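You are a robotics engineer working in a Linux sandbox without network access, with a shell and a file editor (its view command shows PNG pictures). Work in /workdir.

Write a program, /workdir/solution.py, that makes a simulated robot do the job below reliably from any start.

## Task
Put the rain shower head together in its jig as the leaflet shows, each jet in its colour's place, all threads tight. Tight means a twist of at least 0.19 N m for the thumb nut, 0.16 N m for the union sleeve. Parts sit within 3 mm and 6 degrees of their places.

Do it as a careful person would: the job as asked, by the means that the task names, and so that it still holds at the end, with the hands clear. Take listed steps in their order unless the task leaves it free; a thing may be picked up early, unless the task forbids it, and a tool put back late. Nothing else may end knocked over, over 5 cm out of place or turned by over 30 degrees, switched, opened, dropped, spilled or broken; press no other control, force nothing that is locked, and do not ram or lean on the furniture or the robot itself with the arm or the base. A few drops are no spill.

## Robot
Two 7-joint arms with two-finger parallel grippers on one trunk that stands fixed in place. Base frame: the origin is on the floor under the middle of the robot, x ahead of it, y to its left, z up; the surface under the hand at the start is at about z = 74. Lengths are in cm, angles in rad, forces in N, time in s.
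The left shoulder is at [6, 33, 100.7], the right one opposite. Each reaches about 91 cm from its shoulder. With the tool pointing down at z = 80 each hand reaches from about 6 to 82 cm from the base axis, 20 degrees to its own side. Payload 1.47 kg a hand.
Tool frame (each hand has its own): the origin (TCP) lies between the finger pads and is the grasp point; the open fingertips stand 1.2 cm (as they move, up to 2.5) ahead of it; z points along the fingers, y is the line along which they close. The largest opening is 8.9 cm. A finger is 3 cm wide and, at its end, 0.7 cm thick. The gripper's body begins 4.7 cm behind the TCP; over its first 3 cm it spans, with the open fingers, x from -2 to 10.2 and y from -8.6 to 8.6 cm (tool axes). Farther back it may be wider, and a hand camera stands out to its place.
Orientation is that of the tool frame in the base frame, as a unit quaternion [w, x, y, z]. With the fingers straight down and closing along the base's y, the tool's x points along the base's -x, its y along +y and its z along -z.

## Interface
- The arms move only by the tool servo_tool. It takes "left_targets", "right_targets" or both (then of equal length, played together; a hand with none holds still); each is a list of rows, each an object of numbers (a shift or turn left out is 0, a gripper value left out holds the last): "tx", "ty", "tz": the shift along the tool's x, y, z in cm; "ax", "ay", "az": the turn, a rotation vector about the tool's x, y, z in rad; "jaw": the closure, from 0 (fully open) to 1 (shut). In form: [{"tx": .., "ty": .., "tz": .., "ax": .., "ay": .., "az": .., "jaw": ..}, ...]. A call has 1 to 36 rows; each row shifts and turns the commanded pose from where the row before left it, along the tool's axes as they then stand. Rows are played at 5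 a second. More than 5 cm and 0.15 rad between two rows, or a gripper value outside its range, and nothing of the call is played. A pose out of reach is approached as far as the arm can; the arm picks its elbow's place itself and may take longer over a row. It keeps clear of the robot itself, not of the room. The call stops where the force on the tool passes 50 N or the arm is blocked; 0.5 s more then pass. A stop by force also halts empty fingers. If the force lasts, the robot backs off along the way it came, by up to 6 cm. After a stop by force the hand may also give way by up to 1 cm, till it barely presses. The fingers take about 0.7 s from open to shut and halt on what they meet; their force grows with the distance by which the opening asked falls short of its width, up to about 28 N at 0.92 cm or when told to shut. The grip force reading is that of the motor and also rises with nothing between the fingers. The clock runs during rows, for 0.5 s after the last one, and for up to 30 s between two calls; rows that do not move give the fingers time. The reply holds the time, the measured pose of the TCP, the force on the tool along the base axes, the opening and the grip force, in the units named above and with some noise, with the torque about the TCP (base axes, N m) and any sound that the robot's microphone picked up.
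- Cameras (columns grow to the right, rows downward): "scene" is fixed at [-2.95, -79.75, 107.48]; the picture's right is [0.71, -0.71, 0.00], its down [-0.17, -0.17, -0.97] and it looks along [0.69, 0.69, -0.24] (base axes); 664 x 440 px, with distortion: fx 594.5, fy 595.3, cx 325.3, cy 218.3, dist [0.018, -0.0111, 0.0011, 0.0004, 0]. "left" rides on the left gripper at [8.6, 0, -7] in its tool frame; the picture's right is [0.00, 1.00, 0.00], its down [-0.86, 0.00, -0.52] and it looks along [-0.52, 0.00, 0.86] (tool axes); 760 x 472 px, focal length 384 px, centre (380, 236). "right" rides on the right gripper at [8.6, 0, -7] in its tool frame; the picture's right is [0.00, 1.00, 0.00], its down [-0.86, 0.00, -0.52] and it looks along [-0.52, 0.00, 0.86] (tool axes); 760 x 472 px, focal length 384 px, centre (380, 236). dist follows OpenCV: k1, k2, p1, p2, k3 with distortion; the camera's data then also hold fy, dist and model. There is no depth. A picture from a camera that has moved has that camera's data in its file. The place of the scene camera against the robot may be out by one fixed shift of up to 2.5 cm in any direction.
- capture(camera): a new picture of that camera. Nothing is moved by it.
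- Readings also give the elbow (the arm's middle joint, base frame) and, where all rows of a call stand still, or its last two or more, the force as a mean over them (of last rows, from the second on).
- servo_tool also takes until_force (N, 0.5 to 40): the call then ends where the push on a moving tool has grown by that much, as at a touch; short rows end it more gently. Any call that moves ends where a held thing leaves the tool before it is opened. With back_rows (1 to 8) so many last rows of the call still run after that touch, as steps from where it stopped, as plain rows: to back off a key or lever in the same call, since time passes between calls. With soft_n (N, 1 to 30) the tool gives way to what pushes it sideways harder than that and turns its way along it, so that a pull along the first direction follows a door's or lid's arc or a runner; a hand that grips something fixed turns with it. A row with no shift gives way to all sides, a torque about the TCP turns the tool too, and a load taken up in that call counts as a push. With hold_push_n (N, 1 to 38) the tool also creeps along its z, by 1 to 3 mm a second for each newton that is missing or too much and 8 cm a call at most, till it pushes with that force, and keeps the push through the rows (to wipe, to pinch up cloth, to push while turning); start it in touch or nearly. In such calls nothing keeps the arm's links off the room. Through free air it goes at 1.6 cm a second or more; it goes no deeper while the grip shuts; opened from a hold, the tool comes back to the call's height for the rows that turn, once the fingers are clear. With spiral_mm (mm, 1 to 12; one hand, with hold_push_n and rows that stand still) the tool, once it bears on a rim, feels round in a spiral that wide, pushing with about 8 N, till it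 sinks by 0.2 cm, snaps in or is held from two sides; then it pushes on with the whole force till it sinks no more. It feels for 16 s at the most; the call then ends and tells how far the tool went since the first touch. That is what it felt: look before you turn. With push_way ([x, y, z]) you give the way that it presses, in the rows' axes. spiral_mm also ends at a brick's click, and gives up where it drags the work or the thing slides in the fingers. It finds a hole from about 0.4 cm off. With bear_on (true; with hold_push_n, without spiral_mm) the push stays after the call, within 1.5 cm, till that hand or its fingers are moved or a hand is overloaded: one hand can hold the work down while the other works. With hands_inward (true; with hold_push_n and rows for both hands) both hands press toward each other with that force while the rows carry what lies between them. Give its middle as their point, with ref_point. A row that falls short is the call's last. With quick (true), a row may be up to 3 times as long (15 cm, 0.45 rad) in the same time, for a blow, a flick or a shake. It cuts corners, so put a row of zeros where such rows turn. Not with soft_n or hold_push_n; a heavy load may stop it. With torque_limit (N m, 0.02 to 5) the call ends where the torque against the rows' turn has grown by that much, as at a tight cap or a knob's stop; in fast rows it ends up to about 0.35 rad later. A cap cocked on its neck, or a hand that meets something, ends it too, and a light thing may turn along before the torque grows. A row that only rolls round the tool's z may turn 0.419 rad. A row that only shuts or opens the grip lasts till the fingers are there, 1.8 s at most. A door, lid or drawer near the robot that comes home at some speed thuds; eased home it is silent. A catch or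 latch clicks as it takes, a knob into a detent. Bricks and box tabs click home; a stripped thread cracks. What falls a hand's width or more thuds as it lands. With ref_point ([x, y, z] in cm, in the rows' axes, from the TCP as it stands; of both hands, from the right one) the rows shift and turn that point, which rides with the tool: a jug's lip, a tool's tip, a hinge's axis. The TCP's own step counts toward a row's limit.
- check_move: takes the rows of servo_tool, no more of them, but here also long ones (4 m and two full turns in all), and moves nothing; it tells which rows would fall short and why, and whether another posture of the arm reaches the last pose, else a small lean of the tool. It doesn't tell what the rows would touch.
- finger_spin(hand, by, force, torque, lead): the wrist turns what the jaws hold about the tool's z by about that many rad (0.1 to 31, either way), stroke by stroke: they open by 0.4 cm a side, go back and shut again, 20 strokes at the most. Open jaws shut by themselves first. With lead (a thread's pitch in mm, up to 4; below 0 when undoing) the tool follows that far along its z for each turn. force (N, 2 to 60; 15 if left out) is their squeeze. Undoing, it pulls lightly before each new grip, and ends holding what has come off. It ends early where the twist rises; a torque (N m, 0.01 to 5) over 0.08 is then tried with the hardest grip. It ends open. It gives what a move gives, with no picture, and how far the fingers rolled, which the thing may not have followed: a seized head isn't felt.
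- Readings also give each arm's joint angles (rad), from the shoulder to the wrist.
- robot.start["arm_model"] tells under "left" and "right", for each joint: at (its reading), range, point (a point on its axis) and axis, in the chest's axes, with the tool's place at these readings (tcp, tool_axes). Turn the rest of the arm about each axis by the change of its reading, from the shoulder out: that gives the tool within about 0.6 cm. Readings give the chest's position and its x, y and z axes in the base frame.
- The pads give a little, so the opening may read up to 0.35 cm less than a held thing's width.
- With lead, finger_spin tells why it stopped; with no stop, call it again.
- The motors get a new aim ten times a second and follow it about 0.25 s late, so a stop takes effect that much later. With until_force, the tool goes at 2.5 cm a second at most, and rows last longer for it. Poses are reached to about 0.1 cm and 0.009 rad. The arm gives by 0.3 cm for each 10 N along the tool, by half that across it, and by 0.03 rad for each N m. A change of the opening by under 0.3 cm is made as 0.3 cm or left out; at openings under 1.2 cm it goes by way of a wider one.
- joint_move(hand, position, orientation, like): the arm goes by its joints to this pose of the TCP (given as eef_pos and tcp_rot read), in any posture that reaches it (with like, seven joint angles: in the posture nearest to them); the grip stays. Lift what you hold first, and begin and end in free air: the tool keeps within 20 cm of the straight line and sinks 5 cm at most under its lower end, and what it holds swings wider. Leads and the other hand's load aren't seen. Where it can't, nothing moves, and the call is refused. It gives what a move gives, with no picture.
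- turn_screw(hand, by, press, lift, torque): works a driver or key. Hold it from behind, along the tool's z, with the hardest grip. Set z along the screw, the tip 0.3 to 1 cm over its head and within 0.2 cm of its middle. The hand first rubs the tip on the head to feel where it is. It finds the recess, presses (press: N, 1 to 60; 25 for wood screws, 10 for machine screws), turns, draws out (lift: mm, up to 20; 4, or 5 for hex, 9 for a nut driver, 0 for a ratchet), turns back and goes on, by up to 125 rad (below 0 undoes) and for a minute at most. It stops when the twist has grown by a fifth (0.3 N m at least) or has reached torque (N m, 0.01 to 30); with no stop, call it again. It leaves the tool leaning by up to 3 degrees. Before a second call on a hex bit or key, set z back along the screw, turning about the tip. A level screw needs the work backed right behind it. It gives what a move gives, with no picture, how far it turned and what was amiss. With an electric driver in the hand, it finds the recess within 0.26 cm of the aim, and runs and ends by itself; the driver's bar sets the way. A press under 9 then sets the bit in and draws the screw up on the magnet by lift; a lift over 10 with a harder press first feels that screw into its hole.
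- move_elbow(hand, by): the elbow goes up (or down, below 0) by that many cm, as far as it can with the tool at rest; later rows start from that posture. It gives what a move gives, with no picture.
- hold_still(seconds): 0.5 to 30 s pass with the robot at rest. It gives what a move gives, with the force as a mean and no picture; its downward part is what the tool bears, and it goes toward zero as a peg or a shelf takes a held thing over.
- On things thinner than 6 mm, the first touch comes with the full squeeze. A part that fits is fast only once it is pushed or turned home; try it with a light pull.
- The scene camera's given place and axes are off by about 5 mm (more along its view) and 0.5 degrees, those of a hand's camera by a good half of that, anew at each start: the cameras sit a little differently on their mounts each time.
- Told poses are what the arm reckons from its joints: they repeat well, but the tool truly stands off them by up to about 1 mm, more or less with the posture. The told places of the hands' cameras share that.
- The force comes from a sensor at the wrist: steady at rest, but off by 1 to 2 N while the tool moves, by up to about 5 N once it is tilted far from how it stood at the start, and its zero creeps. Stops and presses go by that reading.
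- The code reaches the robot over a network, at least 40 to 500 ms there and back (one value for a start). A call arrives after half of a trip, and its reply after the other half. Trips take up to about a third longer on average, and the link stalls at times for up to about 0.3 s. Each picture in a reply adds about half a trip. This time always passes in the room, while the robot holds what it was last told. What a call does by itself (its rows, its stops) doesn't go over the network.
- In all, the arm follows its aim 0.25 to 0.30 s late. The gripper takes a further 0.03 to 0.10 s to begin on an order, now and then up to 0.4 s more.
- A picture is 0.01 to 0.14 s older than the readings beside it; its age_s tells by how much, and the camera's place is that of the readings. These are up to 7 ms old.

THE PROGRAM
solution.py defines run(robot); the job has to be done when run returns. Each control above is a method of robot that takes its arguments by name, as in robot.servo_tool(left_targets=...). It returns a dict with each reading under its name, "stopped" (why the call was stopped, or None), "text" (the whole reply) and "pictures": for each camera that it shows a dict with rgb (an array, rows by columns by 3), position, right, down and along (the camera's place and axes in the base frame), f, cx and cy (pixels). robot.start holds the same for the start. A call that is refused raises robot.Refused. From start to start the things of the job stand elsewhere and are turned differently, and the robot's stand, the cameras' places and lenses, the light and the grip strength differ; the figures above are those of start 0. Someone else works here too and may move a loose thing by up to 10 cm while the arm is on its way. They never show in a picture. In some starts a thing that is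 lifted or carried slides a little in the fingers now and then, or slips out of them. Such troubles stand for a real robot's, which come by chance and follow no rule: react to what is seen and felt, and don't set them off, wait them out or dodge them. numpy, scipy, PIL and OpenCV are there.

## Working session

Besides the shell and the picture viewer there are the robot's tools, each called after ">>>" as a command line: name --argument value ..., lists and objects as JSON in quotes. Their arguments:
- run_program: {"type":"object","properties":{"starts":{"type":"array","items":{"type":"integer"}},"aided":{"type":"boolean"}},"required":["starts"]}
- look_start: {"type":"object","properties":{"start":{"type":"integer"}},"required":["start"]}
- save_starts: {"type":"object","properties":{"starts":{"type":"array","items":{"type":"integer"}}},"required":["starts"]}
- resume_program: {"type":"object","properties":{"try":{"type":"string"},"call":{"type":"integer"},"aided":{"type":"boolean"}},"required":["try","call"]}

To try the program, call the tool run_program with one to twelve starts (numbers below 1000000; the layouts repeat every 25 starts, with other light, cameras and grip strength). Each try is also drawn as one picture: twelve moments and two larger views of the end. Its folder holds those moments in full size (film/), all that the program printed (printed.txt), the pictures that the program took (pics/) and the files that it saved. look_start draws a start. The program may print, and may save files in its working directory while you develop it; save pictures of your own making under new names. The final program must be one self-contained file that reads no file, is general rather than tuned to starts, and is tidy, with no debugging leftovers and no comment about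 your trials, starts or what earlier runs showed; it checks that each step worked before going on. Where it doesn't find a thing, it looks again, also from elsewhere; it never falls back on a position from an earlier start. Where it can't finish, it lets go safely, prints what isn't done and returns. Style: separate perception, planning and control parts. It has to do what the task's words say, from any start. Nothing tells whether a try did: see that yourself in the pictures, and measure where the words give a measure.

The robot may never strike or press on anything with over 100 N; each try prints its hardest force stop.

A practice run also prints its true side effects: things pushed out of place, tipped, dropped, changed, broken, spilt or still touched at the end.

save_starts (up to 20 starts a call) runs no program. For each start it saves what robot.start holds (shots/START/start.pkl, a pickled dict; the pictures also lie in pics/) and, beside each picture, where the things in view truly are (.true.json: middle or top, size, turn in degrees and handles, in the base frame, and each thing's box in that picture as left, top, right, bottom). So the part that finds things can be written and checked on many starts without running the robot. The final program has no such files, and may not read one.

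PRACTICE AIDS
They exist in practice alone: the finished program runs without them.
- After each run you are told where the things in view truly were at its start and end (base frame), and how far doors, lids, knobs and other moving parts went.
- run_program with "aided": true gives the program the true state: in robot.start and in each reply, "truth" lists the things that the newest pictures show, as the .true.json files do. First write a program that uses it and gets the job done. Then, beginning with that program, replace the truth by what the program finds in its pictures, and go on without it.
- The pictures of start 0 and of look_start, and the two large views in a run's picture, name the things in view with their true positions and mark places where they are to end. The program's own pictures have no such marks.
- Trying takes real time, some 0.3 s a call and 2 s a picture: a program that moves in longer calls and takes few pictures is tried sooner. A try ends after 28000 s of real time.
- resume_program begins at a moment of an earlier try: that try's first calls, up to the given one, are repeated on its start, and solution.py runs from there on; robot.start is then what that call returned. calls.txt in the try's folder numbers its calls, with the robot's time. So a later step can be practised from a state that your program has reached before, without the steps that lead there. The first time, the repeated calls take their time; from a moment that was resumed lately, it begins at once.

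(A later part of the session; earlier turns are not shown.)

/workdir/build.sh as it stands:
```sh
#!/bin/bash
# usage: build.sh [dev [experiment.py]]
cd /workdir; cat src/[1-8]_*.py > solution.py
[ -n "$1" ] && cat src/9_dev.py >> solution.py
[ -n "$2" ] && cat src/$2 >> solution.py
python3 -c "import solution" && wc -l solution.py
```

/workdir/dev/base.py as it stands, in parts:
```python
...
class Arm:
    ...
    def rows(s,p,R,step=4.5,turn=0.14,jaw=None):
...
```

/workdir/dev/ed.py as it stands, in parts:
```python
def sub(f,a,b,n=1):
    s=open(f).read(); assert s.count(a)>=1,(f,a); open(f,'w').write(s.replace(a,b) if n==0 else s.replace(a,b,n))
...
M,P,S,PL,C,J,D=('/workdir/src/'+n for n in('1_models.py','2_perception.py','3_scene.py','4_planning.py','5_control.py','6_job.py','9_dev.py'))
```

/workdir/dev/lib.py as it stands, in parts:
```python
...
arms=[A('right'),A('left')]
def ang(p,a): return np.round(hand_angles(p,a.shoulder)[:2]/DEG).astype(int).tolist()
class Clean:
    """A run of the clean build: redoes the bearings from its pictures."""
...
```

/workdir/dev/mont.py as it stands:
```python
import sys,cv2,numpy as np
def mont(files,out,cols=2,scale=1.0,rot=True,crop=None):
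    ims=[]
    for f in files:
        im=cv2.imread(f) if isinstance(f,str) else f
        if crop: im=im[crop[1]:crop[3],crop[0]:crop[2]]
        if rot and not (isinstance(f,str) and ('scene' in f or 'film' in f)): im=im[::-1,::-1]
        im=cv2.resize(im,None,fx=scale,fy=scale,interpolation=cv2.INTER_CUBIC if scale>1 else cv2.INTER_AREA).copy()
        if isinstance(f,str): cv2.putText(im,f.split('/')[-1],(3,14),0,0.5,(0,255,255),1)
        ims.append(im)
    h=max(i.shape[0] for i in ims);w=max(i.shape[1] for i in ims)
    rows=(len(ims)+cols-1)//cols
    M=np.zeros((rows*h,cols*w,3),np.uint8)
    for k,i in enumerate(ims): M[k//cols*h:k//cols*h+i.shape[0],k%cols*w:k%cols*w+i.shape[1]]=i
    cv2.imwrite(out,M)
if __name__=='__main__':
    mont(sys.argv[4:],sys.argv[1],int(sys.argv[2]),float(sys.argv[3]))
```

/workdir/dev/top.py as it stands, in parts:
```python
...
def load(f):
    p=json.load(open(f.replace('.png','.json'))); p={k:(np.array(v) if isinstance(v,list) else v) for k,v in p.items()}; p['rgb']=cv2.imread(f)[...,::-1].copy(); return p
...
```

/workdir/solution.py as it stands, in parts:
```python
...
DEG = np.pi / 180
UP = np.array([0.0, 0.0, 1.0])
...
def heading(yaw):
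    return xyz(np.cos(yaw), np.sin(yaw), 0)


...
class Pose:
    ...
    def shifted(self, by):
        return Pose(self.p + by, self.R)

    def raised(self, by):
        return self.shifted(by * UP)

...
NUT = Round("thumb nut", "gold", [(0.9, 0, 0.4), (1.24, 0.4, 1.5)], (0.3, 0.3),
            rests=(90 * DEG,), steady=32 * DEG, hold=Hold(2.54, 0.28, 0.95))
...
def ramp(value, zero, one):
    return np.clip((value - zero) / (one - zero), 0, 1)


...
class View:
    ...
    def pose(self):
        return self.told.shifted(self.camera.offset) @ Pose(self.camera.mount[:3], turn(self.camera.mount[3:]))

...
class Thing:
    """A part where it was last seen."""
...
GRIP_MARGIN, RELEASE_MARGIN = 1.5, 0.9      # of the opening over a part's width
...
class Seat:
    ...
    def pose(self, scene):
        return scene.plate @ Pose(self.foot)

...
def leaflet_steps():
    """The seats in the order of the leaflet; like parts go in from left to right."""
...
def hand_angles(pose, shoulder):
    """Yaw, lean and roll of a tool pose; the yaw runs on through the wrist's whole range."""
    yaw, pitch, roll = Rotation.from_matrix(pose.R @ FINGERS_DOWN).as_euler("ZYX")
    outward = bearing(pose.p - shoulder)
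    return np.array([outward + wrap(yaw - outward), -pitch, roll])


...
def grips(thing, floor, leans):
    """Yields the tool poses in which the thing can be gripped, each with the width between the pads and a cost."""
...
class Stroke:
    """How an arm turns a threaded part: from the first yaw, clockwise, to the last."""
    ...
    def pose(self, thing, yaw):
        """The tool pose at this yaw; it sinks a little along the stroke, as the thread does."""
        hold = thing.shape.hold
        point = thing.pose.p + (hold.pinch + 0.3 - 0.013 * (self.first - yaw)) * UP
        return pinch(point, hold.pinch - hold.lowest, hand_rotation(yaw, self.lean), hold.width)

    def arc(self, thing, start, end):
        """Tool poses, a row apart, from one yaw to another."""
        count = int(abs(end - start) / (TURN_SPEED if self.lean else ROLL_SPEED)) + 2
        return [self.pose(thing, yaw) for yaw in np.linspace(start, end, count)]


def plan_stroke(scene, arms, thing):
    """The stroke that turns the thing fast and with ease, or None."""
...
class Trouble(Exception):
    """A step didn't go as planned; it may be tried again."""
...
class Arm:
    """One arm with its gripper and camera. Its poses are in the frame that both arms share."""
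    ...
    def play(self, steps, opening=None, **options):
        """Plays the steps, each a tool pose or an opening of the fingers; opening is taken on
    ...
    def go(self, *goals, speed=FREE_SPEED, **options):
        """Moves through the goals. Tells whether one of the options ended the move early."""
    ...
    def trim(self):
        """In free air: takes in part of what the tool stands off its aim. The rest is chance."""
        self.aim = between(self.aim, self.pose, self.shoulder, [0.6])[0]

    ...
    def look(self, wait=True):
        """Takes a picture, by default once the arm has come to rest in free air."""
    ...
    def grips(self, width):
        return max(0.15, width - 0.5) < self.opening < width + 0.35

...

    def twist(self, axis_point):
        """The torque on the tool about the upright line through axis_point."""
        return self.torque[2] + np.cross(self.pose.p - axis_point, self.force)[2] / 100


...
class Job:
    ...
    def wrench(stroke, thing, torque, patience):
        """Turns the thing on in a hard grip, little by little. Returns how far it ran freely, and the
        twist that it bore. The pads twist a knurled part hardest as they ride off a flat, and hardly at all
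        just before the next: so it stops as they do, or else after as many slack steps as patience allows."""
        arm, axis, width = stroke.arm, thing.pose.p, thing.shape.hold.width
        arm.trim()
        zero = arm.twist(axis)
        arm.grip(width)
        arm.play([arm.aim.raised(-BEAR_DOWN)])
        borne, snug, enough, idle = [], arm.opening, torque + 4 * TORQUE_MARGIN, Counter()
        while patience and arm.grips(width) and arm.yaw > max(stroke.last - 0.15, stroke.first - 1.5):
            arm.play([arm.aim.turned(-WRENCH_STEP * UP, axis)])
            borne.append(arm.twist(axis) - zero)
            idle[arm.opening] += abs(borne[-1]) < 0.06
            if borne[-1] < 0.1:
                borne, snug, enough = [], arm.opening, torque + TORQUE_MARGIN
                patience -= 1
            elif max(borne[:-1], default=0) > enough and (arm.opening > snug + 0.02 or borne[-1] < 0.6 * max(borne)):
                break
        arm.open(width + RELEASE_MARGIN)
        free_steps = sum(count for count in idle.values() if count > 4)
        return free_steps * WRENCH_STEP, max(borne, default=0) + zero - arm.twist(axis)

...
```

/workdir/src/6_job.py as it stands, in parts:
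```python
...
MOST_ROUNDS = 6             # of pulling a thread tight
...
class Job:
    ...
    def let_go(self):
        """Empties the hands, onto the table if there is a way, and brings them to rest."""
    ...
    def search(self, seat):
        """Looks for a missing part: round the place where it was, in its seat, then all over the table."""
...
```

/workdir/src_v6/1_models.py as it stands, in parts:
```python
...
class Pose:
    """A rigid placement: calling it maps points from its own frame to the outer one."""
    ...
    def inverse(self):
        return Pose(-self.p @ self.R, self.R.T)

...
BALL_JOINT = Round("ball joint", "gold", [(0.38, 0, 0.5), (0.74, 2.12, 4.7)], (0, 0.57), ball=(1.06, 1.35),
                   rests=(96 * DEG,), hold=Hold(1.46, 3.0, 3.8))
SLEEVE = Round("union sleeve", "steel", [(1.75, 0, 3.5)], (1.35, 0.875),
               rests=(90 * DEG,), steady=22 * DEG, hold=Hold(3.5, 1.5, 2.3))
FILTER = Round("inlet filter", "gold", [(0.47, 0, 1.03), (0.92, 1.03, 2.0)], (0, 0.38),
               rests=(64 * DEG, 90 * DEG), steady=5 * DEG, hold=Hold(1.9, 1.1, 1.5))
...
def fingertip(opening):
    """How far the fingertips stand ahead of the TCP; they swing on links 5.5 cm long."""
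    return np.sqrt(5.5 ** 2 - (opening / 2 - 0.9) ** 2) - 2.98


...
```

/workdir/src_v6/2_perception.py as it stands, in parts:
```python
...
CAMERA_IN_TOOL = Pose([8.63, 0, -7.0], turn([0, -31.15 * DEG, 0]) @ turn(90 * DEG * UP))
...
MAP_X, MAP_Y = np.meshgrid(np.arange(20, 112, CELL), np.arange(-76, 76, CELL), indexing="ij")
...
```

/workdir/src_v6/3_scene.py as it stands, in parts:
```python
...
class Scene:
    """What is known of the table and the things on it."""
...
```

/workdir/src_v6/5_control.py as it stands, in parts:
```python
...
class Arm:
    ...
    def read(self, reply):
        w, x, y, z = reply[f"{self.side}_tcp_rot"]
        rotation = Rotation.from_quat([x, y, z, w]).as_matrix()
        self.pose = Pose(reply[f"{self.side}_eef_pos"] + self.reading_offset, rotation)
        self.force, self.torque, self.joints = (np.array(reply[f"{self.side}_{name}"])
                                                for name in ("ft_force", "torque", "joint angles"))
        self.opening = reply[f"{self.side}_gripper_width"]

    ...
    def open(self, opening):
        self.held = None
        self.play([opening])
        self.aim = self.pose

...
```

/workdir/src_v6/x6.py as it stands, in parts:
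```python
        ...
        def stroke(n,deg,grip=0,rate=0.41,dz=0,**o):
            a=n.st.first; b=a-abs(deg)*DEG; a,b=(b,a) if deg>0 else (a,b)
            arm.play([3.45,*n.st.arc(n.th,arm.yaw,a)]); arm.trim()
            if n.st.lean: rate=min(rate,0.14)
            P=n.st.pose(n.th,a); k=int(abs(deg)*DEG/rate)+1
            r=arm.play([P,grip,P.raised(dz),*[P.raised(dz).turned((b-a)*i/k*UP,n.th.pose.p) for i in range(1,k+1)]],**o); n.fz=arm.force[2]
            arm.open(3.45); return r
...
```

```bash
cd /workdir && awk '{d=$2-p; p=$2; if ($1>=990 && $1<=1110) printf "%d:%.1f%s ", $1, d, ($4=="servo_tool"?"":substr($4,1,1))}' runs/031_start506/calls.txt; echo; sed -n 1,140p src/1_models.py; cat > /tmp/p.py <<'E'
exec(open('/workdir/dev/lib.py').read())
for r,ns in (('506',(808,811,1077,1080,1107,1110,1127,1130)),('513',(767,770,989,992))):
  for n in ns:
    j=json.load(open(f'/workdir/runs/031_start{r}/pics/{n}_left.json')); T=Pose(j['position'],np.column_stack([j[k] for k in('right','down','along')]))@CAMERA_IN_TOOL.inverse()
    print(r,n,T.p,ang(T,arms[1]))
E
python /tmp/p.py
```

```text
990:1.1 991:1.6 992:1.8 993:3.8 994:3.6 995:1.6 996:1.1 997:1.0 998:1.1 999:1.0 1000:1.1 1001:1.1 1002:1.0 1003:1.1 1004:2.5 1005:1.3 1006:1.2 1007:1.4 1008:3.9 1009:4.1 1010:1.0 1011:0.3c 1012:3.7 1013:1.0 1014:0.3c 1015:3.3 1016:2.5 1017:1.0 1018:1.1 1019:1.0 1020:1.1 1021:1.0 1022:2.5 1023:1.3 1024:1.4 1025:1.7 1026:1.6 1027:1.0 1028:1.1 1029:1.1 1030:1.0 1031:1.0 1032:1.2 1033:2.4 1034:1.2 1035:1.3 1036:1.4 1037:3.9 1038:4.1 1039:1.0 1040:0.3c 1041:3.9 1042:1.0 1043:0.4c 1044:3.2 1045:1.7 1046:1.0 1047:1.0 1048:1.2 1049:1.0 1050:1.1 1051:1.0 1052:1.1 1053:2.3 1054:1.3 1055:1.2 1056:1.5 1057:3.8 1058:4.1 1059:1.1 1060:0.4c 1061:3.8 1062:1.0 1063:0.4c 1064:3.2 1065:1.7 1066:1.1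 1067:1.0 1068:1.0 1069:1.1 1070:1.1 1071:1.1 1072:1.0 1073:2.3 1074:1.4 1075:2.3 1076:1.7 1077:1.6 1078:1.1 1079:1.2 1080:1.1 1081:1.0 1082:1.6 1083:1.9 1084:3.4 1085:1.1 1086:0.3c 1087:4.1 1088:1.1 1089:0.3c 1090:3.2 1091:2.0 1092:1.5 1093:1.0 1094:1.3 1095:1.8 1096:1.6 1097:1.0 1098:1.1 1099:1.0 1100:1.2 1101:1.0 1102:1.1 1103:1.2 1104:2.0 1105:2.5 1106:1.0 1107:0.4c 1108:4.8 1109:1.0 1110:0.3c 
"""Assembles the rain shower head in its jig with two arms and their hand cameras.

The file has five parts: models of the things, perception, planning, control and
the job itself. Lengths are in cm, angles in rad, forces in N and torques in N m.
"""
import copy
import itertools
from collections import Counter
from contextlib import suppress
from dataclasses import dataclass

import cv2
import numpy as np
from scipy.ndimage import distance_transform_edt, map_coordinates, maximum_filter
from scipy.optimize import least_squares
from scipy.spatial.transform import Rotation

# =============================================================================
# Models
# =============================================================================

DEG = np.pi / 180
UP = np.array([0.0, 0.0, 1.0])
TABLE_Z = 74.0
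MAX_OPENING = 8.89
LEAFLET_HALF, LEAFLET_HEIGHT, LEAFLET_SLOPE = 21.0, 27.0, 63 * DEG


def unit(v):
    v = np.asarray(v, float)
    return v / np.maximum(np.linalg.norm(v, axis=-1, keepdims=True), 1e-9)


def xyz(x, y, z):
    return np.stack(np.broadcast_arrays(x, y, z), axis=-1).astype(float)


def turn(vector):
    return Rotation.from_rotvec(vector).as_matrix()


def heading(yaw):
    return xyz(np.cos(yaw), np.sin(yaw), 0)


def leaning(tilt, yaw):
    """The turn that tips what is upright by tilt toward yaw."""
    return turn(tilt * heading(yaw + np.pi / 2))


def bearing(v):
    return np.arctan2(v[1], v[0])


def wrap(angle, period=2 * np.pi):
    return (angle + period / 2) % period - period / 2


def flat_distance(a, b):
    return float(np.hypot(a[0] - b[0], a[1] - b[1]))


class Pose:
    """A rigid placement: calling it maps points from its own frame to the outer one."""

    def __init__(self, p, R=None):
        self.p = np.array(p, float)
        self.R = np.eye(3) if R is None else R

    def __call__(self, points):
        return np.asarray(points) @ self.R.T + self.p

    def __matmul__(self, other):
        return Pose(self(other.p), self.R @ other.R)

    def inverse(self):
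        return Pose(-self.p @ self.R, self.R.T)

    def shifted(self, by):
        return Pose(self.p + by, self.R)

    def raised(self, by):
        return self.shifted(by * UP)

    def turned(self, vector, about):
        R = turn(vector)
        return Pose(about + R @ (self.p - about), R @ self.R)

    @property
    def axis(self):
        return self.R[:, 2]

    @property
    def tilt(self):
        return float(np.arccos(np.clip(self.R[2, 2], -1, 1)))

    @property
    def yaw(self):
        return bearing(self.R[:, 0])


def circle(radius, z, x=0.0, y=0.0):
    """Edge elements of a level circle: rows of a point and its tangent."""
    a = np.linspace(0, 2 * np.pi, int(14 + 14 * radius), endpoint=False)
    return np.hstack([radius * heading(a) + [x, y, z], heading(a + np.pi / 2)])


def line(start, end, step=0.3):
    start, end = np.asarray(start, float), np.asarray(end, float)
    n = max(1, int(np.linalg.norm(end - start) / step))
    points = start + np.outer((np.arange(n) + 0.5) / n, end - start)
    return np.hstack([points, np.tile(unit(end - start), (n, 1))])


def corners(half, z=0.0):
    return xyz(half * np.array([1, -1, -1, 1]), half * np.array([1, 1, -1, -1]), z)


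def square(half, z):
    c = corners(half, z)
    return np.vstack([line(c[i - 1], c[i], 0.6) for i in range(4)])


@dataclass
class Hold:
    """Where a part is gripped: its width there, and two heights over its foot."""
    width: float
    lowest: float           # of the finger pads
    pinch: float            # of the middle of the gripped face


class Round:
    """A turned part, standing on its foot at the origin: cylinders (radius, from, to)."""

    def __init__(self, name, colour, sections, bores=(0, 0), ball=None, rests=(), steady=0.0, hold=None):
        self.name, self.colour, self.sections, self.hold = name, colour, sections, hold
        self.steady = steady        # let go within this tilt, it falls back on its foot
        self.ball = ball            # radius and height of a spherical section
        self.rests = rests          # tilts at which it can lie on a level surface
        self.height = sections[-1][2]
506 808 [77.61  1.28 84.81] [-64, 36]
506 811 [77.14  0.2  84.96] [16, 36]
506 1077 [77.71  1.17 84.92] [-65, 36]
506 1080 [77.15  0.07 84.95] [16, 36]
506 1107 [77.8   1.18 84.92] [-65, 36]
506 1110 [77.33  0.09 84.89] [15, 36]
506 1127 [77.77  1.21 84.97] [-65, 36]
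506 1130 [77.24  0.19 84.92] [16, 36]
513 767 [78.19  1.3  84.85] [-65, 36]
513 770 [77.55  0.29 84.91] [15, 36]
513 989 [77.92  1.05 84.95] [-54, 28]
513 992 [77.7  0.6 85. ] [6, 28]
```

```bash
cd /workdir && cp solution.py solution_031.py && cat src/[1-8]_*.py > solution.py && cat >> solution.py <<'E'

np.set_printoptions(precision=2, suppress=True, linewidth=200)
class Spy:
    def __init__(s, robot): s.r=robot; s.start=robot.start; s.Refused=robot.Refused; s.t=robot.start['t']; s.log=open('log.txt','w',buffering=1)
    def __getattr__(s, name):
        def call(**kw):
            r=getattr(s.r,name)(**kw)
            if name!='capture':
                a=s.arm; a.read(r); rows=kw.get('left_targets',[])
                print(f"{r['t']-s.t:.1f} n{len(rows)}",'J' if 'jaw' in rows[0] else '',a.pose.p,(hand_angles(a.pose,a.shoulder)/DEG).round(1),'F',a.force,'T',a.torque,'w',a.opening,r['left_gripper_force'],a.joints.round(2),r['stopped'] or '',r.get('heard') or '',file=s.log); s.t=r['t']
                if r['stopped']: print(r['text'],file=s.log)
            return r
        return call
def run(robot):
    spy=Spy(robot); arm=spy.arm=Arm(spy,'left'); print(robot.start['text'],file=spy.log)
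    yaw=arm.yaw; stroke=Stroke(0,arm,36*DEG,yaw,yaw-80*DEG)
    thing=Thing(NUT,Pose([0,0,0])); thing=Thing(NUT,Pose(arm.pose.p-stroke.pose(thing,yaw).p)); print(thing.pose.p,yaw/DEG)
    for k in range(6):
        print('--- wrench',k,file=spy.log)
        try: print(Job.wrench(stroke,thing,0.19,14))
        except Trouble as t:
            print(t); arm.open(NUT.hold.width+RELEASE_MARGIN); arm.look(); spy.capture(camera='scene')
            arm.go(arm.pose.raised(3)); arm.go(stroke.pose(thing,yaw).raised(3)); arm.trim(); arm.go(stroke.pose(thing,yaw),speed=0.5,until_force=5)
        arm.play(stroke.arc(thing,arm.yaw,stroke.first))
    arm.look()
E
python -c "import solution"
```

```text
(no output)
```

>>> resume_program --try "031_start506" --call 994

```text
start 506: the program crashed; ended at 1908 s after 11 calls; force stops 1, the hardest at 50 N; side effects: rh cover is still touched; picture: runs/032_start506/film.png
truly, at the start (base frame, cm): rain jet middle [53.5, 29.9, 75.0], turned 147.0 degrees; mist jet middle [63.5, 35.5, 75.0], turned -23.0 degrees; rain jet middle [59.7, 24.1, 75.0], turned -68.0 degrees; mist jet middle [53.9, -12.3, 75.0], turned -38.0 degrees; massage jet middle [68.7, 24.5, 75.0], turned 78.0 degrees; mist jet middle [59.7, 30.0, 75.0], turned 20.0 degrees; rain jet middle [59.9, 51.9, 75.0], turned -151.0 degrees; mist jet middle [66.3, 49.2, 75.0], turned -129.0 degrees; rain jet middle [56.3, 14.9, 75.0], turned 84.0 degrees; seal frame middle [70.6, -15.4, 74.8], turned -115.0 degrees; back cover middle [79.4, 41.2, 75.9], turned 8.0 degrees; flow limiter middle [56.3, -30.0, 74.8], turned -47.0 degrees; ball joint middle [83.7, -7.3, 76.3], turned 11.0 degrees; inlet filter middle [85.0, -12.7, 75.0], turned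 46.0 degrees; thumb nut middle [54.4, 8.3, 74.8], turned 85.0 degrees; thumb nut middle [55.0, 2.4, 74.8], turned -44.0 degrees
truly, at the end (base frame, cm): rain jet middle [67.7, 11.1, 75.5], turned 143.0 degrees; mist jet middle [76.1, 6.8, 75.5], turned -53.0 degrees; rain jet middle [76.1, 2.7, 75.5], turned -84.0 degrees; mist jet middle [72.0, 2.7, 75.5], turned -38.0 degrees; massage jet middle [72.0, 6.9, 75.5], turned 63.0 degrees; mist jet middle [67.7, 6.9, 75.5], turned -7.0 degrees; rain jet middle [76.2, 11.0, 75.5], turned -127.0 degrees; mist jet middle [72.0, 11.0, 75.5], turned -162.0 degrees; rain jet middle [67.7, 2.7, 75.5], turned 115.0 degrees; seal frame middle [71.9, 6.9, 75.8], turned -90.0 degrees; back cover middle [71.9, 6.9, 77.4], turned 0.0 degrees; flow limiter middle [56.3, -30.0, 74.8], turned -47.0 degrees; ball joint middle [83.7, -7.3, 76.3], turned 11.0 degrees; inlet filter middle [85.0, -12.7, 75.0], turned 46.0 degrees; thumb nut middle [78.2, 13.2, 77.6], turned -88.0 degrees; thumb nut middle [65.6, 13.2, 77.6], turned 135.0 degrees
[77.98  0.33 76.85] 15.300653257707024
(0.0, np.float64(0.01321928201010697))
Traceback (most recent call last):
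  File "solution.py", line 2119, in run
    arm.play(stroke.arc(thing,arm.yaw,stroke.first))
    ~~~~~~~~^^^^^^^^^^^^^^^^^^^^^^^^^^^^^^^^^^^^^^^^
  File "solution.py", line 1494, in play
    raise Trouble(f"the {self.side} arm {stopped}")
<run_path>.Trouble: the left arm stopped in row 3 (left hand): the force on the tool passed its limit at 50 N (the readings are from after the stop); the commanded pose is now the measured one
```

```bash
cd /workdir; cat runs/032_start506/log.txt; ls runs/032_start506/ runs/032_start506/pics runs/032_start506/film | tail -30
```

```text
t: 1893.7
left_eef_pos: [77.13, 0.1, 80.34]
left_tcp_rot: [-0.042, 0.943, 0.127, 0.305]
left_ft_force: [0.6, -2.5, -0.5]
left_torque: [0.29, 0.02, 0.19]
left_gripper_width: 3.45
left_gripper_force: 0.1
left_joint angles: [0.81, 1.129, -0.52, 1.089, -0.049, 0.578, 0.969]
left_elbow: [27.51, 14.22, 109.1]
right_eef_pos: [58.79, -55.43, 89.95]
right_tcp_rot: [0.001, 0.985, -0.173, 0.003]
right_ft_force: [-0.4, 0.2, 0.0]
right_torque: [-0.02, -0.06, -0.01]
right_gripper_width: 3.45
right_gripper_force: 0.0
right_joint angles: [-1.028, 0.518, 0.759, 1.698, -0.396, 1.077, 0.202]
right_elbow: [18.29, -46.4, 124.29]
left joints allow a turn about the tool's z of: [4.363, -2.443]
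chest position: [-0.02, 0.0, 100.71]
chest axes: [[1.0, 0.0, 0.0], [0.0, 1.0, 0.0001], [0.0, -0.0001, 1.0]]
--- wrench 0
1.6 n2 J [77.14  0.26 80.29] [15.6 36.2  0.2] F [-1.3 -0.1  0.8] T [0.38 0.09 0.27] w 2.49 26.9 [ 0.81  1.13 -0.53  1.09 -0.05  0.58  0.98]  
1.1 n1  [77.14  0.26 80.29] [15.7 36.3  0.2] F [-3.3  1.3  4. ] T [0.44 0.13 0.28] w 2.49 26.7 [ 0.82  1.13 -0.53  1.1  -0.05  0.57  0.98]  
1.0 n1  [77.12  0.29 80.3 ] [14.3 36.2 -0.1] F [-1.8  0.4  4.1] T [0.37 0.05 0.37] w 2.49 27.0 [ 0.81  1.12 -0.52  1.12 -0.05  0.54  0.95]  
1.1 n1  [77.11  0.31 80.29] [12.7 36.5 -0.1] F [-4.5  1.7  5. ] T [0.37 0.06 0.44] w 2.49 27.1 [ 0.81  1.1  -0.51  1.15 -0.06  0.52  0.93]  
1.0 n1  [77.08  0.35 80.28] [10.9 36.4  0.1] F [-5.8  1.4  4.8] T [0.35 0.1  0.47] w 2.49 26.8 [ 0.8   1.09 -0.49  1.17 -0.06  0.48  0.89]  
1.1 n1  [77.05  0.37 80.29] [ 9.1 36.4  0.3] F [-4.7  1.2  4.6] T [0.36 0.12 0.45] w 2.49 27.3 [ 0.79  1.08 -0.48  1.19 -0.07  0.46  0.86]  
1.1 n1  [77.02  0.41 80.31] [ 7.6 36.1  0.1] F [-6.7  1.7  5.2] T [0.4  0.15 0.43] w 2.49 26.6 [ 0.78  1.06 -0.46  1.21 -0.07  0.44  0.83]  
1.0 n1  [76.97  0.44 80.32] [ 5.6 36.2  0.1] F [-6.6  2.5  5.4] T [0.32 0.14 0.26] w 2.49 26.5 [ 0.77  1.05 -0.44  1.23 -0.07  0.41  0.79]  
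1.1 n1  [76.85  0.44 80.85] [ 3.6 35.8  0.3] F [-12.8   4.2  12. ] T [0.42 0.34 0.27] w 1.77 26.2 [ 0.75  1.03 -0.42  1.25 -0.08  0.4   0.75]  
2.5 n1 J [76.74  0.18 81.1 ] [ 3.6 35.8  0.3] F [ 0.6 -2.3 -0.3] T [0.25 0.04 0.17] w 3.39 0.0 [ 0.76  1.02 -0.42  1.25 -0.08  0.41  0.75]  
1.3 n3  [77.19  0.46 79.7 ] [ 3.4 36.   0.3] F [ 0.  -2.1  1.4] T [0.28 0.09 0.18] w 3.39 0.2 [ 0.74  1.06 -0.41  1.23 -0.08  0.39  0.75] stopped in row 3 (left hand): the force on the tool passed its limit at 50 N (the readings are from after the stop); the commanded pose is now the measured one 
t: 1907.6
left_eef_pos: [77.19, 0.46, 79.7]
left_tcp_rot: [-0.012, 0.951, 0.029, 0.309]
left_ft_force: [0.0, -2.1, 1.4]
left_torque: [0.28, 0.09, 0.18]
left_gripper_width: 3.39
left_gripper_force: 0.2
left_joint angles: [0.742, 1.058, -0.41, 1.229, -0.077, 0.387, 0.749]
left_elbow: [28.01, 15.71, 110.92]
right_eef_pos: [58.8, -55.42, 89.96]
right_tcp_rot: [0.001, 0.985, -0.173, 0.003]
right_ft_force: [-0.4, 0.2, 0.0]
right_torque: [-0.02, -0.06, -0.01]
right_gripper_width: 3.45
right_gripper_force: 0.1
right_joint angles: [-1.028, 0.518, 0.759, 1.698, -0.396, 1.077, 0.202]
right_elbow: [18.29, -46.4, 124.29]
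left joints allow a turn about the tool's z of: [4.189, -2.793]
chest position: [-0.0, -0.01, 100.72]
chest axes: [[1.0, 0.0, 0.0], [0.0, 1.0, 0.0], [0.0, 0.0, 1.0]]
stops so far: 1, the hardest at 50 N
stopped in row 3 (left hand): the force on the tool passed its limit at 50 N (the readings are from after the stop); the commanded pose is now the measured one
runs/032_start506/:
calls.txt
film
film.png
log.txt
printed.txt
solution.py

runs/032_start506/film:
00_0s.png
01_59s.png
02_119s.png
03_191s.png
04_303s.png
05_465s.png
06_646s.png
07_847s.png
08_1046s.png
09_1291s.png
10_1593s.png
11_1908s.pngls: cannot access 'runs/032_start506/pics': No such file or directory
```

View /workdir/runs/032_start506/film.png

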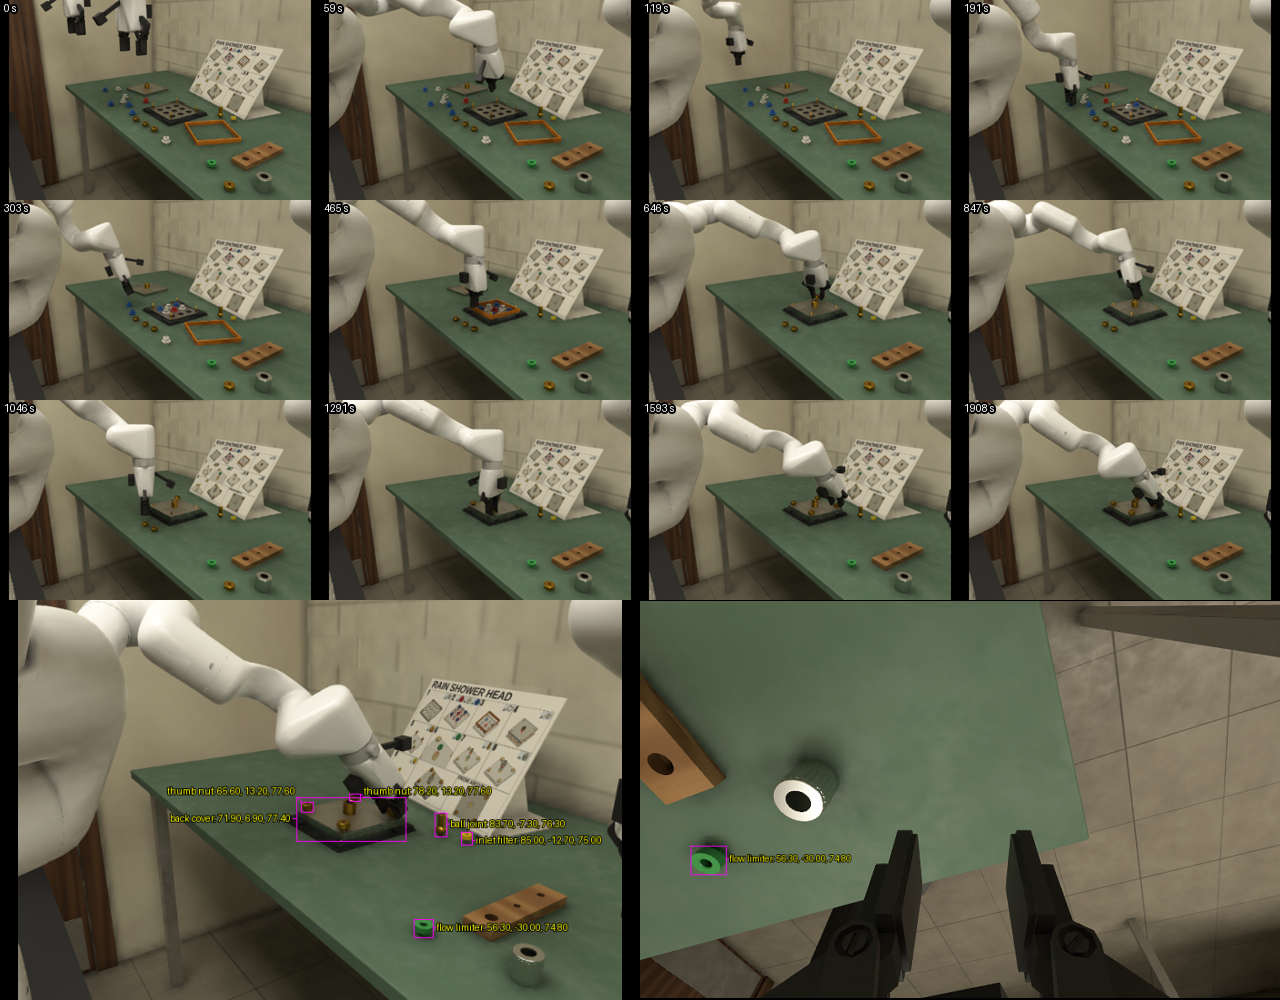

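```bash
cd /workdir && grep -n "^NUT\|^SLEEVE" -A2 src/1_models.py; grep -n "def fingertip" -A4 src/*.py; cat > /tmp/f.py <<'E'
import re,glob,numpy as np
from collections import Counter
tot=Counter(); slip=Counter()
for d in sorted(glob.glob('runs/02[5-9]_*')):
    try: L=[l for l in open(d+'/log.txt') if l.startswith('  #')]
    except: continue
    prev=None
    for l in L:
        w=l.split()[2]
        if not('wrench' in w or 'is_fast' in w): prev=None; continue
        m=re.search(r'\] \[\s*(-?\d+)\s+(-?\d+)\] F',l); lean=int(round(int(m.group(2))/4)*4)
        op,g=map(float,re.search(r' w ([\d.]+) ([\d.]+)',l).groups())
        if ' n2 ' in l and g>10: tot[(op>3,lean)]+=1; prev=op
        elif prev and g>10 and op<prev-0.25: slip[(prev>3,lean)]+=1; print(d,l[:150]); prev=None
print(sorted(tot.items()),slip)
E
python /tmp/f.py; cat > /tmp/g.py <<'E'
exec(open('/workdir/dev/lib.py').read())
for sh in (NUT,SLEEVE):
  for lean in (0,12,20,28,36,44):
    s=Stroke(0,None,lean*DEG,0,-1); p=s.pose(Thing(sh,Pose([0,0,0])),0); t=fingertip(sh.hold.width)
    print(sh.name,lean,'corner',p([-1.5,0,t]),'front',p([1.5,0,t]))
E
python /tmp/g.py
```

```text
216:NUT = Round("thumb nut", "gold", [(0.9, 0, 0.4), (1.24, 0.4, 1.5)], (0.3, 0.3),
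217-            rests=(90 * DEG,), steady=32 * DEG, hold=Hold(2.54, 0.28, 0.95))
218-LIMITER = Round("flow limiter", "green", [(0.81, 0, 0.7), (1.25, 0.7, 1.6)], (0.45, 0.47),
--
222:SLEEVE = Round("union sleeve", "steel", [(1.75, 0, 3.5)], (1.35, 0.875),
223-               rests=(90 * DEG,), steady=22 * DEG, hold=Hold(3.5, 1.5, 2.3))
224-FILTER = Round("inlet filter", "gold", [(0.47, 0, 1.03), (0.92, 1.03, 2.0)], (0, 0.38),
src/1_models.py:263:def fingertip(opening):
src/1_models.py-264-    """How far the fingertips stand ahead of the TCP; they swing on links 5.5 cm long."""
src/1_models.py-265-    return np.sqrt(5.5 ** 2 - (opening / 2 - 0.9) ** 2) - 2.98
src/1_models.py-266-
src/1_models.py-267-
[((False, 0), 250), ((False, 12), 78), ((False, 20), 169), ((False, 28), 107), ((False, 36), 57), ((True, 0), 50), ((True, 12), 51)] Counter()
thumb nut 0 corner [-1.5   0.    0.58] front [1.5  0.   0.58]
thumb nut 12 corner [-1.1   0.    0.58] front [1.84 0.   1.2 ]
thumb nut 20 corner [-0.84  0.    0.58] front [1.98 0.   1.61]
thumb nut 28 corner [-0.66  0.    0.58] front [1.99 0.   1.99]
thumb nut 36 corner [-0.63  0.    0.58] front [1.8  0.   2.34]
thumb nut 44 corner [-0.48  0.    0.58] front [1.68 0.   2.66]
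union sleeve 0 corner [-1.5  0.   1.8] front [1.5 0.  1.8]
union sleeve 12 corner [-1.07  0.    1.8 ] front [1.87 0.   2.42]
union sleeve 20 corner [-0.79  0.    1.8 ] front [2.02 0.   2.83]
union sleeve 28 corner [-0.59  0.    1.8 ] front [2.05 0.   3.21]
union sleeve 36 corner [-0.53  0.    1.8 ] front [1.9  0.   3.56]
union sleeve 44 corner [-0.48  0.    1.8 ] front [1.68 0.   3.88]
```

```bash
cd /workdir && cat src/x6.py; sed -n 1,80p src/3_scene.py; grep -n "class Camera" -A22 src/2_perception.py; cat dev/ed.py
```

```text
def _jr(s):
    arm=s.arms[1]
    class N:
        def __init__(n,p,lean,first,last):
            n.p=p; n.th=Thing(NUT,Pose(p)); n.st=Stroke(0,arm,lean*DEG,first*DEG,last*DEG); n.rel=0; n.y=None
        def come(n):
            P=n.st.pose(n.th,n.st.first); arm.open(3.45)
            arm.go(arm.pose.raised(85-arm.pose.p[2]),P.raised(5),speed=2); arm.go(P,speed=0.5,until_force=5); arm.trim(); n.truth()
        def truth(n):
            arm.robot.capture(camera='left')
            T=[t for t in Dev.truth if t['name']=='thumb nut' and flat_distance(t['centre'],n.p)<1]
            if T:
                if n.y is not None: n.rel+=(T[0]['yaw']-n.y+180)%360-180
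                n.y=T[0]['yaw']; c=[t['centre'] for t in Dev.truth if t['name']=='back cover']
                n.cov=(np.round((np.array(c[0])-T[0]['centre'])*10).astype(int)+[63,63,2]).tolist() if c else None
                return int(n.rel)
        def stroke(n,deg,grip=0,rate=0.41,dz=0,**o):
            a=n.st.first; b=a-abs(deg)*DEG; a,b=(b,a) if deg>0 else (a,b)
            arm.play([3.45,*n.st.arc(n.th,arm.yaw,a)]); arm.trim()
            if n.st.lean: rate=min(rate,0.14)
            P=n.st.pose(n.th,a); k=int(abs(deg)*DEG/rate)+1
            r=arm.play([P,grip,P.raised(dz),*[P.raised(dz).turned((b-a)*i/k*UP,n.th.pose.p) for i in range(1,k+1)]],**o); n.fz=arm.force[2]
            arm.open(3.45); return r
        def undo(n,deg):
            w=min(140,(n.st.first-n.st.last)/DEG); out=[]
            if n.y is not None:
                for k in range(14):
                    if n.rel>deg-15: break
                    n.stroke(min(w,deg-n.rel),rate=0.1 if n.rel<8 else 0.41); out.append(n.truth())
            else:
                for k in range(12):
                    n.stroke(100,rate=0.1); out.append(n.stroke(50,rate=0.1,torque_limit=0.12))
                    if not out[-1]: break
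                n.stroke(140)
            print('UNDO',out)
    A=N([68.0,13.4,76.9],0,110,-100)
    for n in (N([55.4,13.4,76.9],0,100,-100),N([55.4,0.8,76.9],0,95,-100),N([68.0,0.8,76.9],12,35,-45),A):
        n.come(); n.undo(250)
    for rep in range(2):
        for name,o in (('light',dict(grip=1.94)),('hardfast',{}),('hardslow',dict(rate=0.08)),('press',dict(dz=-0.35)),('pull',dict(dz=0.15))):
            out=[]
            for k in range(5):
                A.stroke(-140,**o); out.append((A.truth(),A.cov,A.fz))
                if A.rel<4: break
            print('TRY',name,*out); A.undo(250)
    arm.go(arm.pose.raised(8))
Job.run=_jr; Job.let_go=lambda s:None


def block(middle, yaw, half_x, half_y, radius, top):
    """An obstacle: a rectangle, grown by radius, that reaches from the table up to top."""
    return [middle[0], middle[1], yaw, half_x, half_y, radius, top]


def frame_blocks(pose, middle, half_width, height):
    walls = pose(middle * heading(np.arange(4) * 90 * DEG) + height * UP)
    return [block(wall, pose.yaw + i * 90 * DEG, half_width, middle + half_width, 0, wall[2])
            for i, wall in enumerate(walls)]


def blocks_of(thing):
    shape, pose = thing.shape, thing.pose
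    if shape is SEAL:
        return frame_blocks(pose, SEAL_WALL, shape.half - SEAL_WALL, shape.height)
    if shape is COVER:
        face = pose @ Pose(shape.height * UP)
        return [block(face.p, pose.yaw, shape.half, shape.half, 0, face.p[2])] + blocks_of(Thing(SPIGOT, face))
    if thing.upright:
        sections = shape.sections + ([(shape.ball[0], 0, sum(shape.ball))] if shape.ball else [])
        return [block(pose.p, 0, 0, 0, r, pose.p[2] + z1) for r, _, z1 in sections]
    return [block(thing.middle, bearing(pose.axis), max(0, shape.height / 2 - 0.7) * np.sin(pose.tilt), 0,
                  shape.radius, thing.middle[2] + shape.depth(np.pi - pose.tilt))]


def plan_distance(points, blocks):
    """The distance, seen from above, from each point (rows) to each block (columns)."""
    x, y, yaw, half_x, half_y, radius, _ = np.reshape(blocks, (-1, 7)).T
    dx, dy = points[:, :1] - x, points[:, 1:2] - y
    u = abs(dx * np.cos(yaw) + dy * np.sin(yaw)) - half_x
    v = abs(dy * np.cos(yaw) - dx * np.sin(yaw)) - half_y
    return np.hypot(np.maximum(u, 0), np.maximum(v, 0)) + np.minimum(np.maximum(u, v), 0) - radius


class Scene:
    """What is known of the table and the things on it."""

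    def __init__(self, views, plate, leaflet):
        self.plate, self.leaflet = plate, leaflet
        table = np.pad(find_table(views), 1)
        self.inland = (distance_transform_edt(table) - distance_transform_edt(1 - table))[1:-1, 1:-1] * CELL
        self.loose, self.built, self.clutter = [], [], []
        self.tried = []         # the grips that have been tried on the part in hand
        self.variety = 0.0      # how much chance goes into the choice of a move

    def note_clutter(self, views):
        """Takes what else lies on the table for obstacles."""
        cells = xyz(MAP_X, MAP_Y, TABLE_Z).reshape(-1, 3)
        known = np.minimum(plan_distance(cells, self.blocks()).min(1), self.leaflet_distance(cells) - 6)
        bare = (known.reshape(MAP_X.shape) > 0.5) & (self.inland > 2)
        self.clutter = [block(middle, yaw, *half, 0, TABLE_Z + 1.7) for middle, yaw, half in find_clutter(views, bare)]

    def blocks(self, without=()):
        plate = self.plate
        found = [block(plate.p, plate.yaw, JIG_HALF, JIG_HALF, 0, plate.p[2])] + self.clutter
        found += frame_blocks(plate, JIG_HALF - 0.95, 0.95, RIM_HEIGHT)
        found += [block(foot, 0, 0, 0, STUD.radius, foot[2] + STUD.height) for foot in plate(STUD_FEET)]
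        found += [b for thing in self.loose + self.built if thing not in without for b in blocks_of(thing)]
        return np.array(found)

    def leaflet_distance(self, points):
        u, v, w = self.leaflet.inverse()(points).T
        return np.max([w * np.cos(LEAFLET_SLOPE) - u * np.sin(LEAFLET_SLOPE), w - LEAFLET_HEIGHT,
                       abs(v) - LEAFLET_HALF - 0.5], axis=0)

    def from_edge(self, point):
        """How far the point lies inside the table's edge."""
        cell = np.round((point[:2] - [MAP_X[0, 0], MAP_Y[0, 0]]) / CELL).astype(int)
        return self.inland[tuple(np.clip(cell, 0, np.array(MAP_X.shape) - 1))]

    def floors(self):
        """The blocks that are wide enough for a part to lie on."""
        return [b for b in self.blocks() if min(b[3:5]) > 2]

    def floor_at(self, point):
        return max([TABLE_Z] + [b[6] for b in self.floors() if plan_distance(point[None], b) < 0])

    def on_jig(self, point):
44:class Camera:
45-    """What has been learnt about one hand camera."""
46-
47-    def __init__(self):
48-        self.mount = np.zeros(6)    # its shift and turn from the told place, in its own axes
49-        self.offset = np.zeros(3)   # from its arm's reckoning to the frame that both arms share
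50-        self.green = None           # the redness and blueness of the table in its first picture
51-        self.table_tone = None      # the same, with the brightness, in its last picture that showed enough table
52-
53-    def note_table(self, tones):
54-        """Finds the table among the tones of a picture's pixels: it is the greenest large thing in the room."""
55-        if self.green is None:
56-            warmth = tones[:, 0] + 0.5 * tones[:, 1]
57-            self.green = np.median(tones[warmth <= np.quantile(warmth, 0.2), :2], axis=0)
58-        table = tones[np.linalg.norm(tones[:, :2] - self.green, axis=1) < 0.13]
59-        if len(table) > 0.1 * len(tones) or self.table_tone is None:
60-            self.table_tone = np.median(table, axis=0)
61-
62-
63-class View:
64-    """A hand camera's picture, with its geometry and its colour and edge maps."""
65-
66-    def __init__(self, picture, camera, opening):
def sub(f,a,b,n=1):
    s=open(f).read(); assert s.count(a)>=1,(f,a); open(f,'w').write(s.replace(a,b) if n==0 else s.replace(a,b,n))
def span(f,a,b,new):
    s=open(f).read(); i=s.index(a); j=s.index(b,i+1) if b else len(s); open(f,'w').write(s[:i]+new+s[j:])
M,P,S,PL,C,J,D=('/workdir/src/'+n for n in('1_models.py','2_perception.py','3_scene.py','4_planning.py','5_control.py','6_job.py','9_dev.py'))
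```

```bash
cd /workdir && cat > /tmp/e.py <<'E'
exec(open('/workdir/dev/ed.py').read())
sub(PL,'''        """The tool pose at this yaw; it sinks a little along the stroke, as the thread does."""
        hold = thing.shape.hold
        point = thing.pose.p + (hold.pinch + 0.3 - 0.013 * (self.first - yaw)) * UP
''','''        """The tool pose at this yaw. It sinks a little along the stroke, as the thread does,
        and reaches farther if it leans much, as only the corners of its pads then meet the part."""
        hold = thing.shape.hold
        point = thing.pose.p + (hold.pinch + 0.3 - 0.013 * (self.first - yaw)) * UP
        point += 0.4 * ramp(self.lean, 20 * DEG, 36 * DEG) * heading(yaw)
''')
sub(C,'''    def twist(self, axis_point):''','''    def ungrip(self, width):
        """Opens a hard grip on something fixed. Fingers that slipped off it have thrown the tool off its aim."""
        slipped = self.opening < width and not self.grips(width)
        self.open(width + RELEASE_MARGIN)
        if slipped:
            raise Trouble("the fingers have slipped off it")

    def twist(self, axis_point):''')
sub(J,'''        arm.open(width + RELEASE_MARGIN)
        free_steps''','''        arm.ungrip(width)
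        free_steps''')
sub(J,'''        arm.open(width + RELEASE_MARGIN)
        arm.play(stroke.arc(thing, arm.yaw, stroke.first))
        return fast''','''        arm.ungrip(width)
        arm.play(stroke.arc(thing, arm.yaw, stroke.first))
        return fast''')
E
python /tmp/e.py && ./build.sh && diff solution_031.py solution.py; grep -n "^def ramp" -A3 src/*.py
cat > /tmp/c.py <<'E'
exec(open('/workdir/dev/lib.py').read())
c=Clean('031_start506'); s=c.scene
pickle.dump(dict(cams={k:vars(v) for k,v in c.cams.items()},plate=(s.plate.p,s.plate.R),leaflet=(s.leaflet.p,s.leaflet.R)),open('/tmp/s506.pkl','wb'))
print(s.plate.p)
s.built=[Thing(x.shape,x.pose(s).raised(-0.55 if x.thread else 0)) for x in leaflet_steps()[:15]]
for t in s.built[11:]:
  for d in (-0.15,0,0.15):
    k=plan_stroke(s,arms,Thing(NUT,t.pose.shifted([d,0,0]))); print(t.pose.p,d,k.arm.side,np.array([k.lean,k.first,k.last])/DEG)
E
time python /tmp/c.py
```

```text
2104 solution.py
1343c1343,1344
<         """The tool pose at this yaw; it sinks a little along the stroke, as the thread does."""
---
>         """The tool pose at this yaw. It sinks a little along the stroke, as the thread does,
>         and reaches farther if it leans much, as only the corners of its pads then meet the part."""
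1345a1347
>         point += 0.4 * ramp(self.lean, 20 * DEG, 36 * DEG) * heading(yaw)
1568a1571,1577
>     def ungrip(self, width):
>         """Opens a hard grip on something fixed. Fingers that slipped off it have thrown the tool off its aim."""
>         slipped = self.opening < width and not self.grips(width)
>         self.open(width + RELEASE_MARGIN)
>         if slipped:
>             raise Trouble("the fingers have slipped off it")
> 
2055c2064
<         arm.open(width + RELEASE_MARGIN)
---
>         arm.ungrip(width)
2072c2081
<         arm.open(width + RELEASE_MARGIN)
---
>         arm.ungrip(width)
src/2_perception.py:12:def ramp(value, zero, one):
src/2_perception.py-13-    return np.clip((value - zero) / (one - zero), 0, 1)
src/2_perception.py-14-
src/2_perception.py-15-
[71.85  6.52 74.95]
[78.14 12.82 76.9 ] -0.15 left [ 20.    29.34 -60.66]
[78.14 12.82 76.9 ] 0 left [ 20.    29.37 -60.63]
[78.14 12.82 76.9 ] 0.15 left [ 20.    29.41 -60.59]
[65.54 12.81 76.9 ] -0.15 left [   0.    121.23 -158.77]
[65.54 12.81 76.9 ] 0 left [   0.    121.27 -158.73]
[65.54 12.81 76.9 ] 0.15 left [   0.    121.32 -158.68]
[65.55  0.21 76.9 ] -0.15 left [   0.   111.1 -168.9]
[65.55  0.21 76.9 ] 0 left [   0.    111.17 -168.83]
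[65.55  0.21 76.9 ] 0.15 left [   0.    111.23 -168.77]
[78.15  0.22 76.9 ] -0.15 left [ 36.    15.52 -64.48]
[78.15  0.22 76.9 ] 0 left [ 36.    15.57 -64.43]
[78.15  0.22 76.9 ] 0.15 left [ 36.    15.61 -64.39]
real	0m6.277s
user	0m6.160s
sys	0m0.248s
```

```bash
cd /workdir && python - <<'E'
import pickle,numpy as np
d=pickle.load(open('/tmp/s506.pkl','rb'))
def L(x): return {k:L(v) for k,v in x.items()} if isinstance(x,dict) else [L(v) for v in x] if isinstance(x,tuple) else np.asarray(x).tolist()
open('/workdir/src/x7.py','w').write('SAVED='+repr(L(d))+'''
_jr0=Job.run; _lg=Job.let_go
def _jr(s):
    arm=s.arms[1]
    for a in s.arms:
        for k,v in SAVED['cams'][a.side].items(): setattr(a.camera,k,np.array(v))
    sc=s.scene=Scene.__new__(Scene); sc.plate,sc.leaflet=(Pose(SAVED[k][0],np.array(SAVED[k][1])) for k in('plate','leaflet'))
    sc.inland=20+0*MAP_X; sc.clutter=[]; sc.tried=[]; sc.variety=0
    sc.loose=[Thing(BALL_JOINT,Pose([83.7,-7.3,74])),Thing(FILTER,Pose([85,-12.7,74]))]
    s.seats=s.seats[:15]
    for x in s.seats:
        x.part=Thing(x.shape,x.pose(sc).raised(-0.55 if x.thread else 0)); x.started=True
        if x is not s.seats[-1]: x.tight=True; x.rounds=MOST_ROUNDS
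    sc.built=[x.part for x in s.seats]
    yaw=arm.yaw; st=Stroke(0,arm,36*DEG,yaw,yaw-80*DEG)
    try: print('old',Job.wrench(st,Thing(NUT,Pose([77.98,0.33,76.85])),0.19,14))
    except Trouble as t: print('old',t)
    s.let_go(); _jr0(s)
    th=s.seats[-1].part; print(th.pose.p)
    for lean,yaw,d in ((36,15,-0.3),(36,15,0.3),(28,0,-0.3)):
        st=Stroke(0,arm,lean*DEG,yaw*DEG,(yaw-60)*DEG); t=Thing(NUT,th.pose.shifted(d*heading(yaw*DEG)))
        try:
            arm.go(st.pose(t,st.first).raised(3),speed=1.5); arm.trim(); arm.go(st.pose(t,st.first),speed=0.5,until_force=5)
            print(lean,d,Job.wrench(st,t,0.19,14))
        except Trouble as e: print(lean,d,e); arm.open(3.8)
        arm.go(arm.pose.raised(3))
Job.run=_jr
''')
E
./build.sh dev x7.py
```

```text
2247 solution.py
```

>>> resume_program --try "031_start506" --call 994

```text
start 506: the program ran to its end; ended at 1913 s after 13 calls; force stops 0; side effects: none; picture: runs/033_start506/film.png
truly, at the start (base frame, cm): rain jet middle [53.5, 29.9, 75.0], turned 147.0 degrees; mist jet middle [63.5, 35.5, 75.0], turned -23.0 degrees; rain jet middle [59.7, 24.1, 75.0], turned -68.0 degrees; mist jet middle [53.9, -12.3, 75.0], turned -38.0 degrees; massage jet middle [68.7, 24.5, 75.0], turned 78.0 degrees; mist jet middle [59.7, 30.0, 75.0], turned 20.0 degrees; rain jet middle [59.9, 51.9, 75.0], turned -151.0 degrees; mist jet middle [66.3, 49.2, 75.0], turned -129.0 degrees; rain jet middle [56.3, 14.9, 75.0], turned 84.0 degrees; seal frame middle [70.6, -15.4, 74.8], turned -115.0 degrees; back cover middle [79.4, 41.2, 75.9], turned 8.0 degrees; flow limiter middle [56.3, -30.0, 74.8], turned -47.0 degrees; ball joint middle [83.7, -7.3, 76.3], turned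 11.0 degrees; inlet filter middle [85.0, -12.7, 75.0], turned 46.0 degrees; thumb nut middle [54.4, 8.3, 74.8], turned 85.0 degrees; thumb nut middle [55.0, 2.4, 74.8], turned -44.0 degrees
truly, at the end (base frame, cm): back cover middle [71.9, 6.9, 77.4], turned 0.0 degrees; flow limiter middle [56.3, -30.0, 74.8], turned -47.0 degrees; ball joint middle [83.7, -7.3, 76.3], turned 11.0 degrees; inlet filter middle [85.0, -12.7, 75.0], turned 46.0 degrees; thumb nut middle [78.2, 13.2, 77.6], turned -88.0 degrees; thumb nut middle [65.6, 13.2, 77.6], turned 135.0 degrees; thumb nut middle [65.6, 0.6, 77.6], turned 44.0 degrees; thumb nut middle [78.2, 0.6, 77.6], turned -175.0 degrees; union sleeve middle [59.7, -43.3, 75.8], turned -92.0 degrees; fittings block middle [70.8, -34.0, 74.8], turned -90.0 degrees
CRASH
left 1 real 39
```

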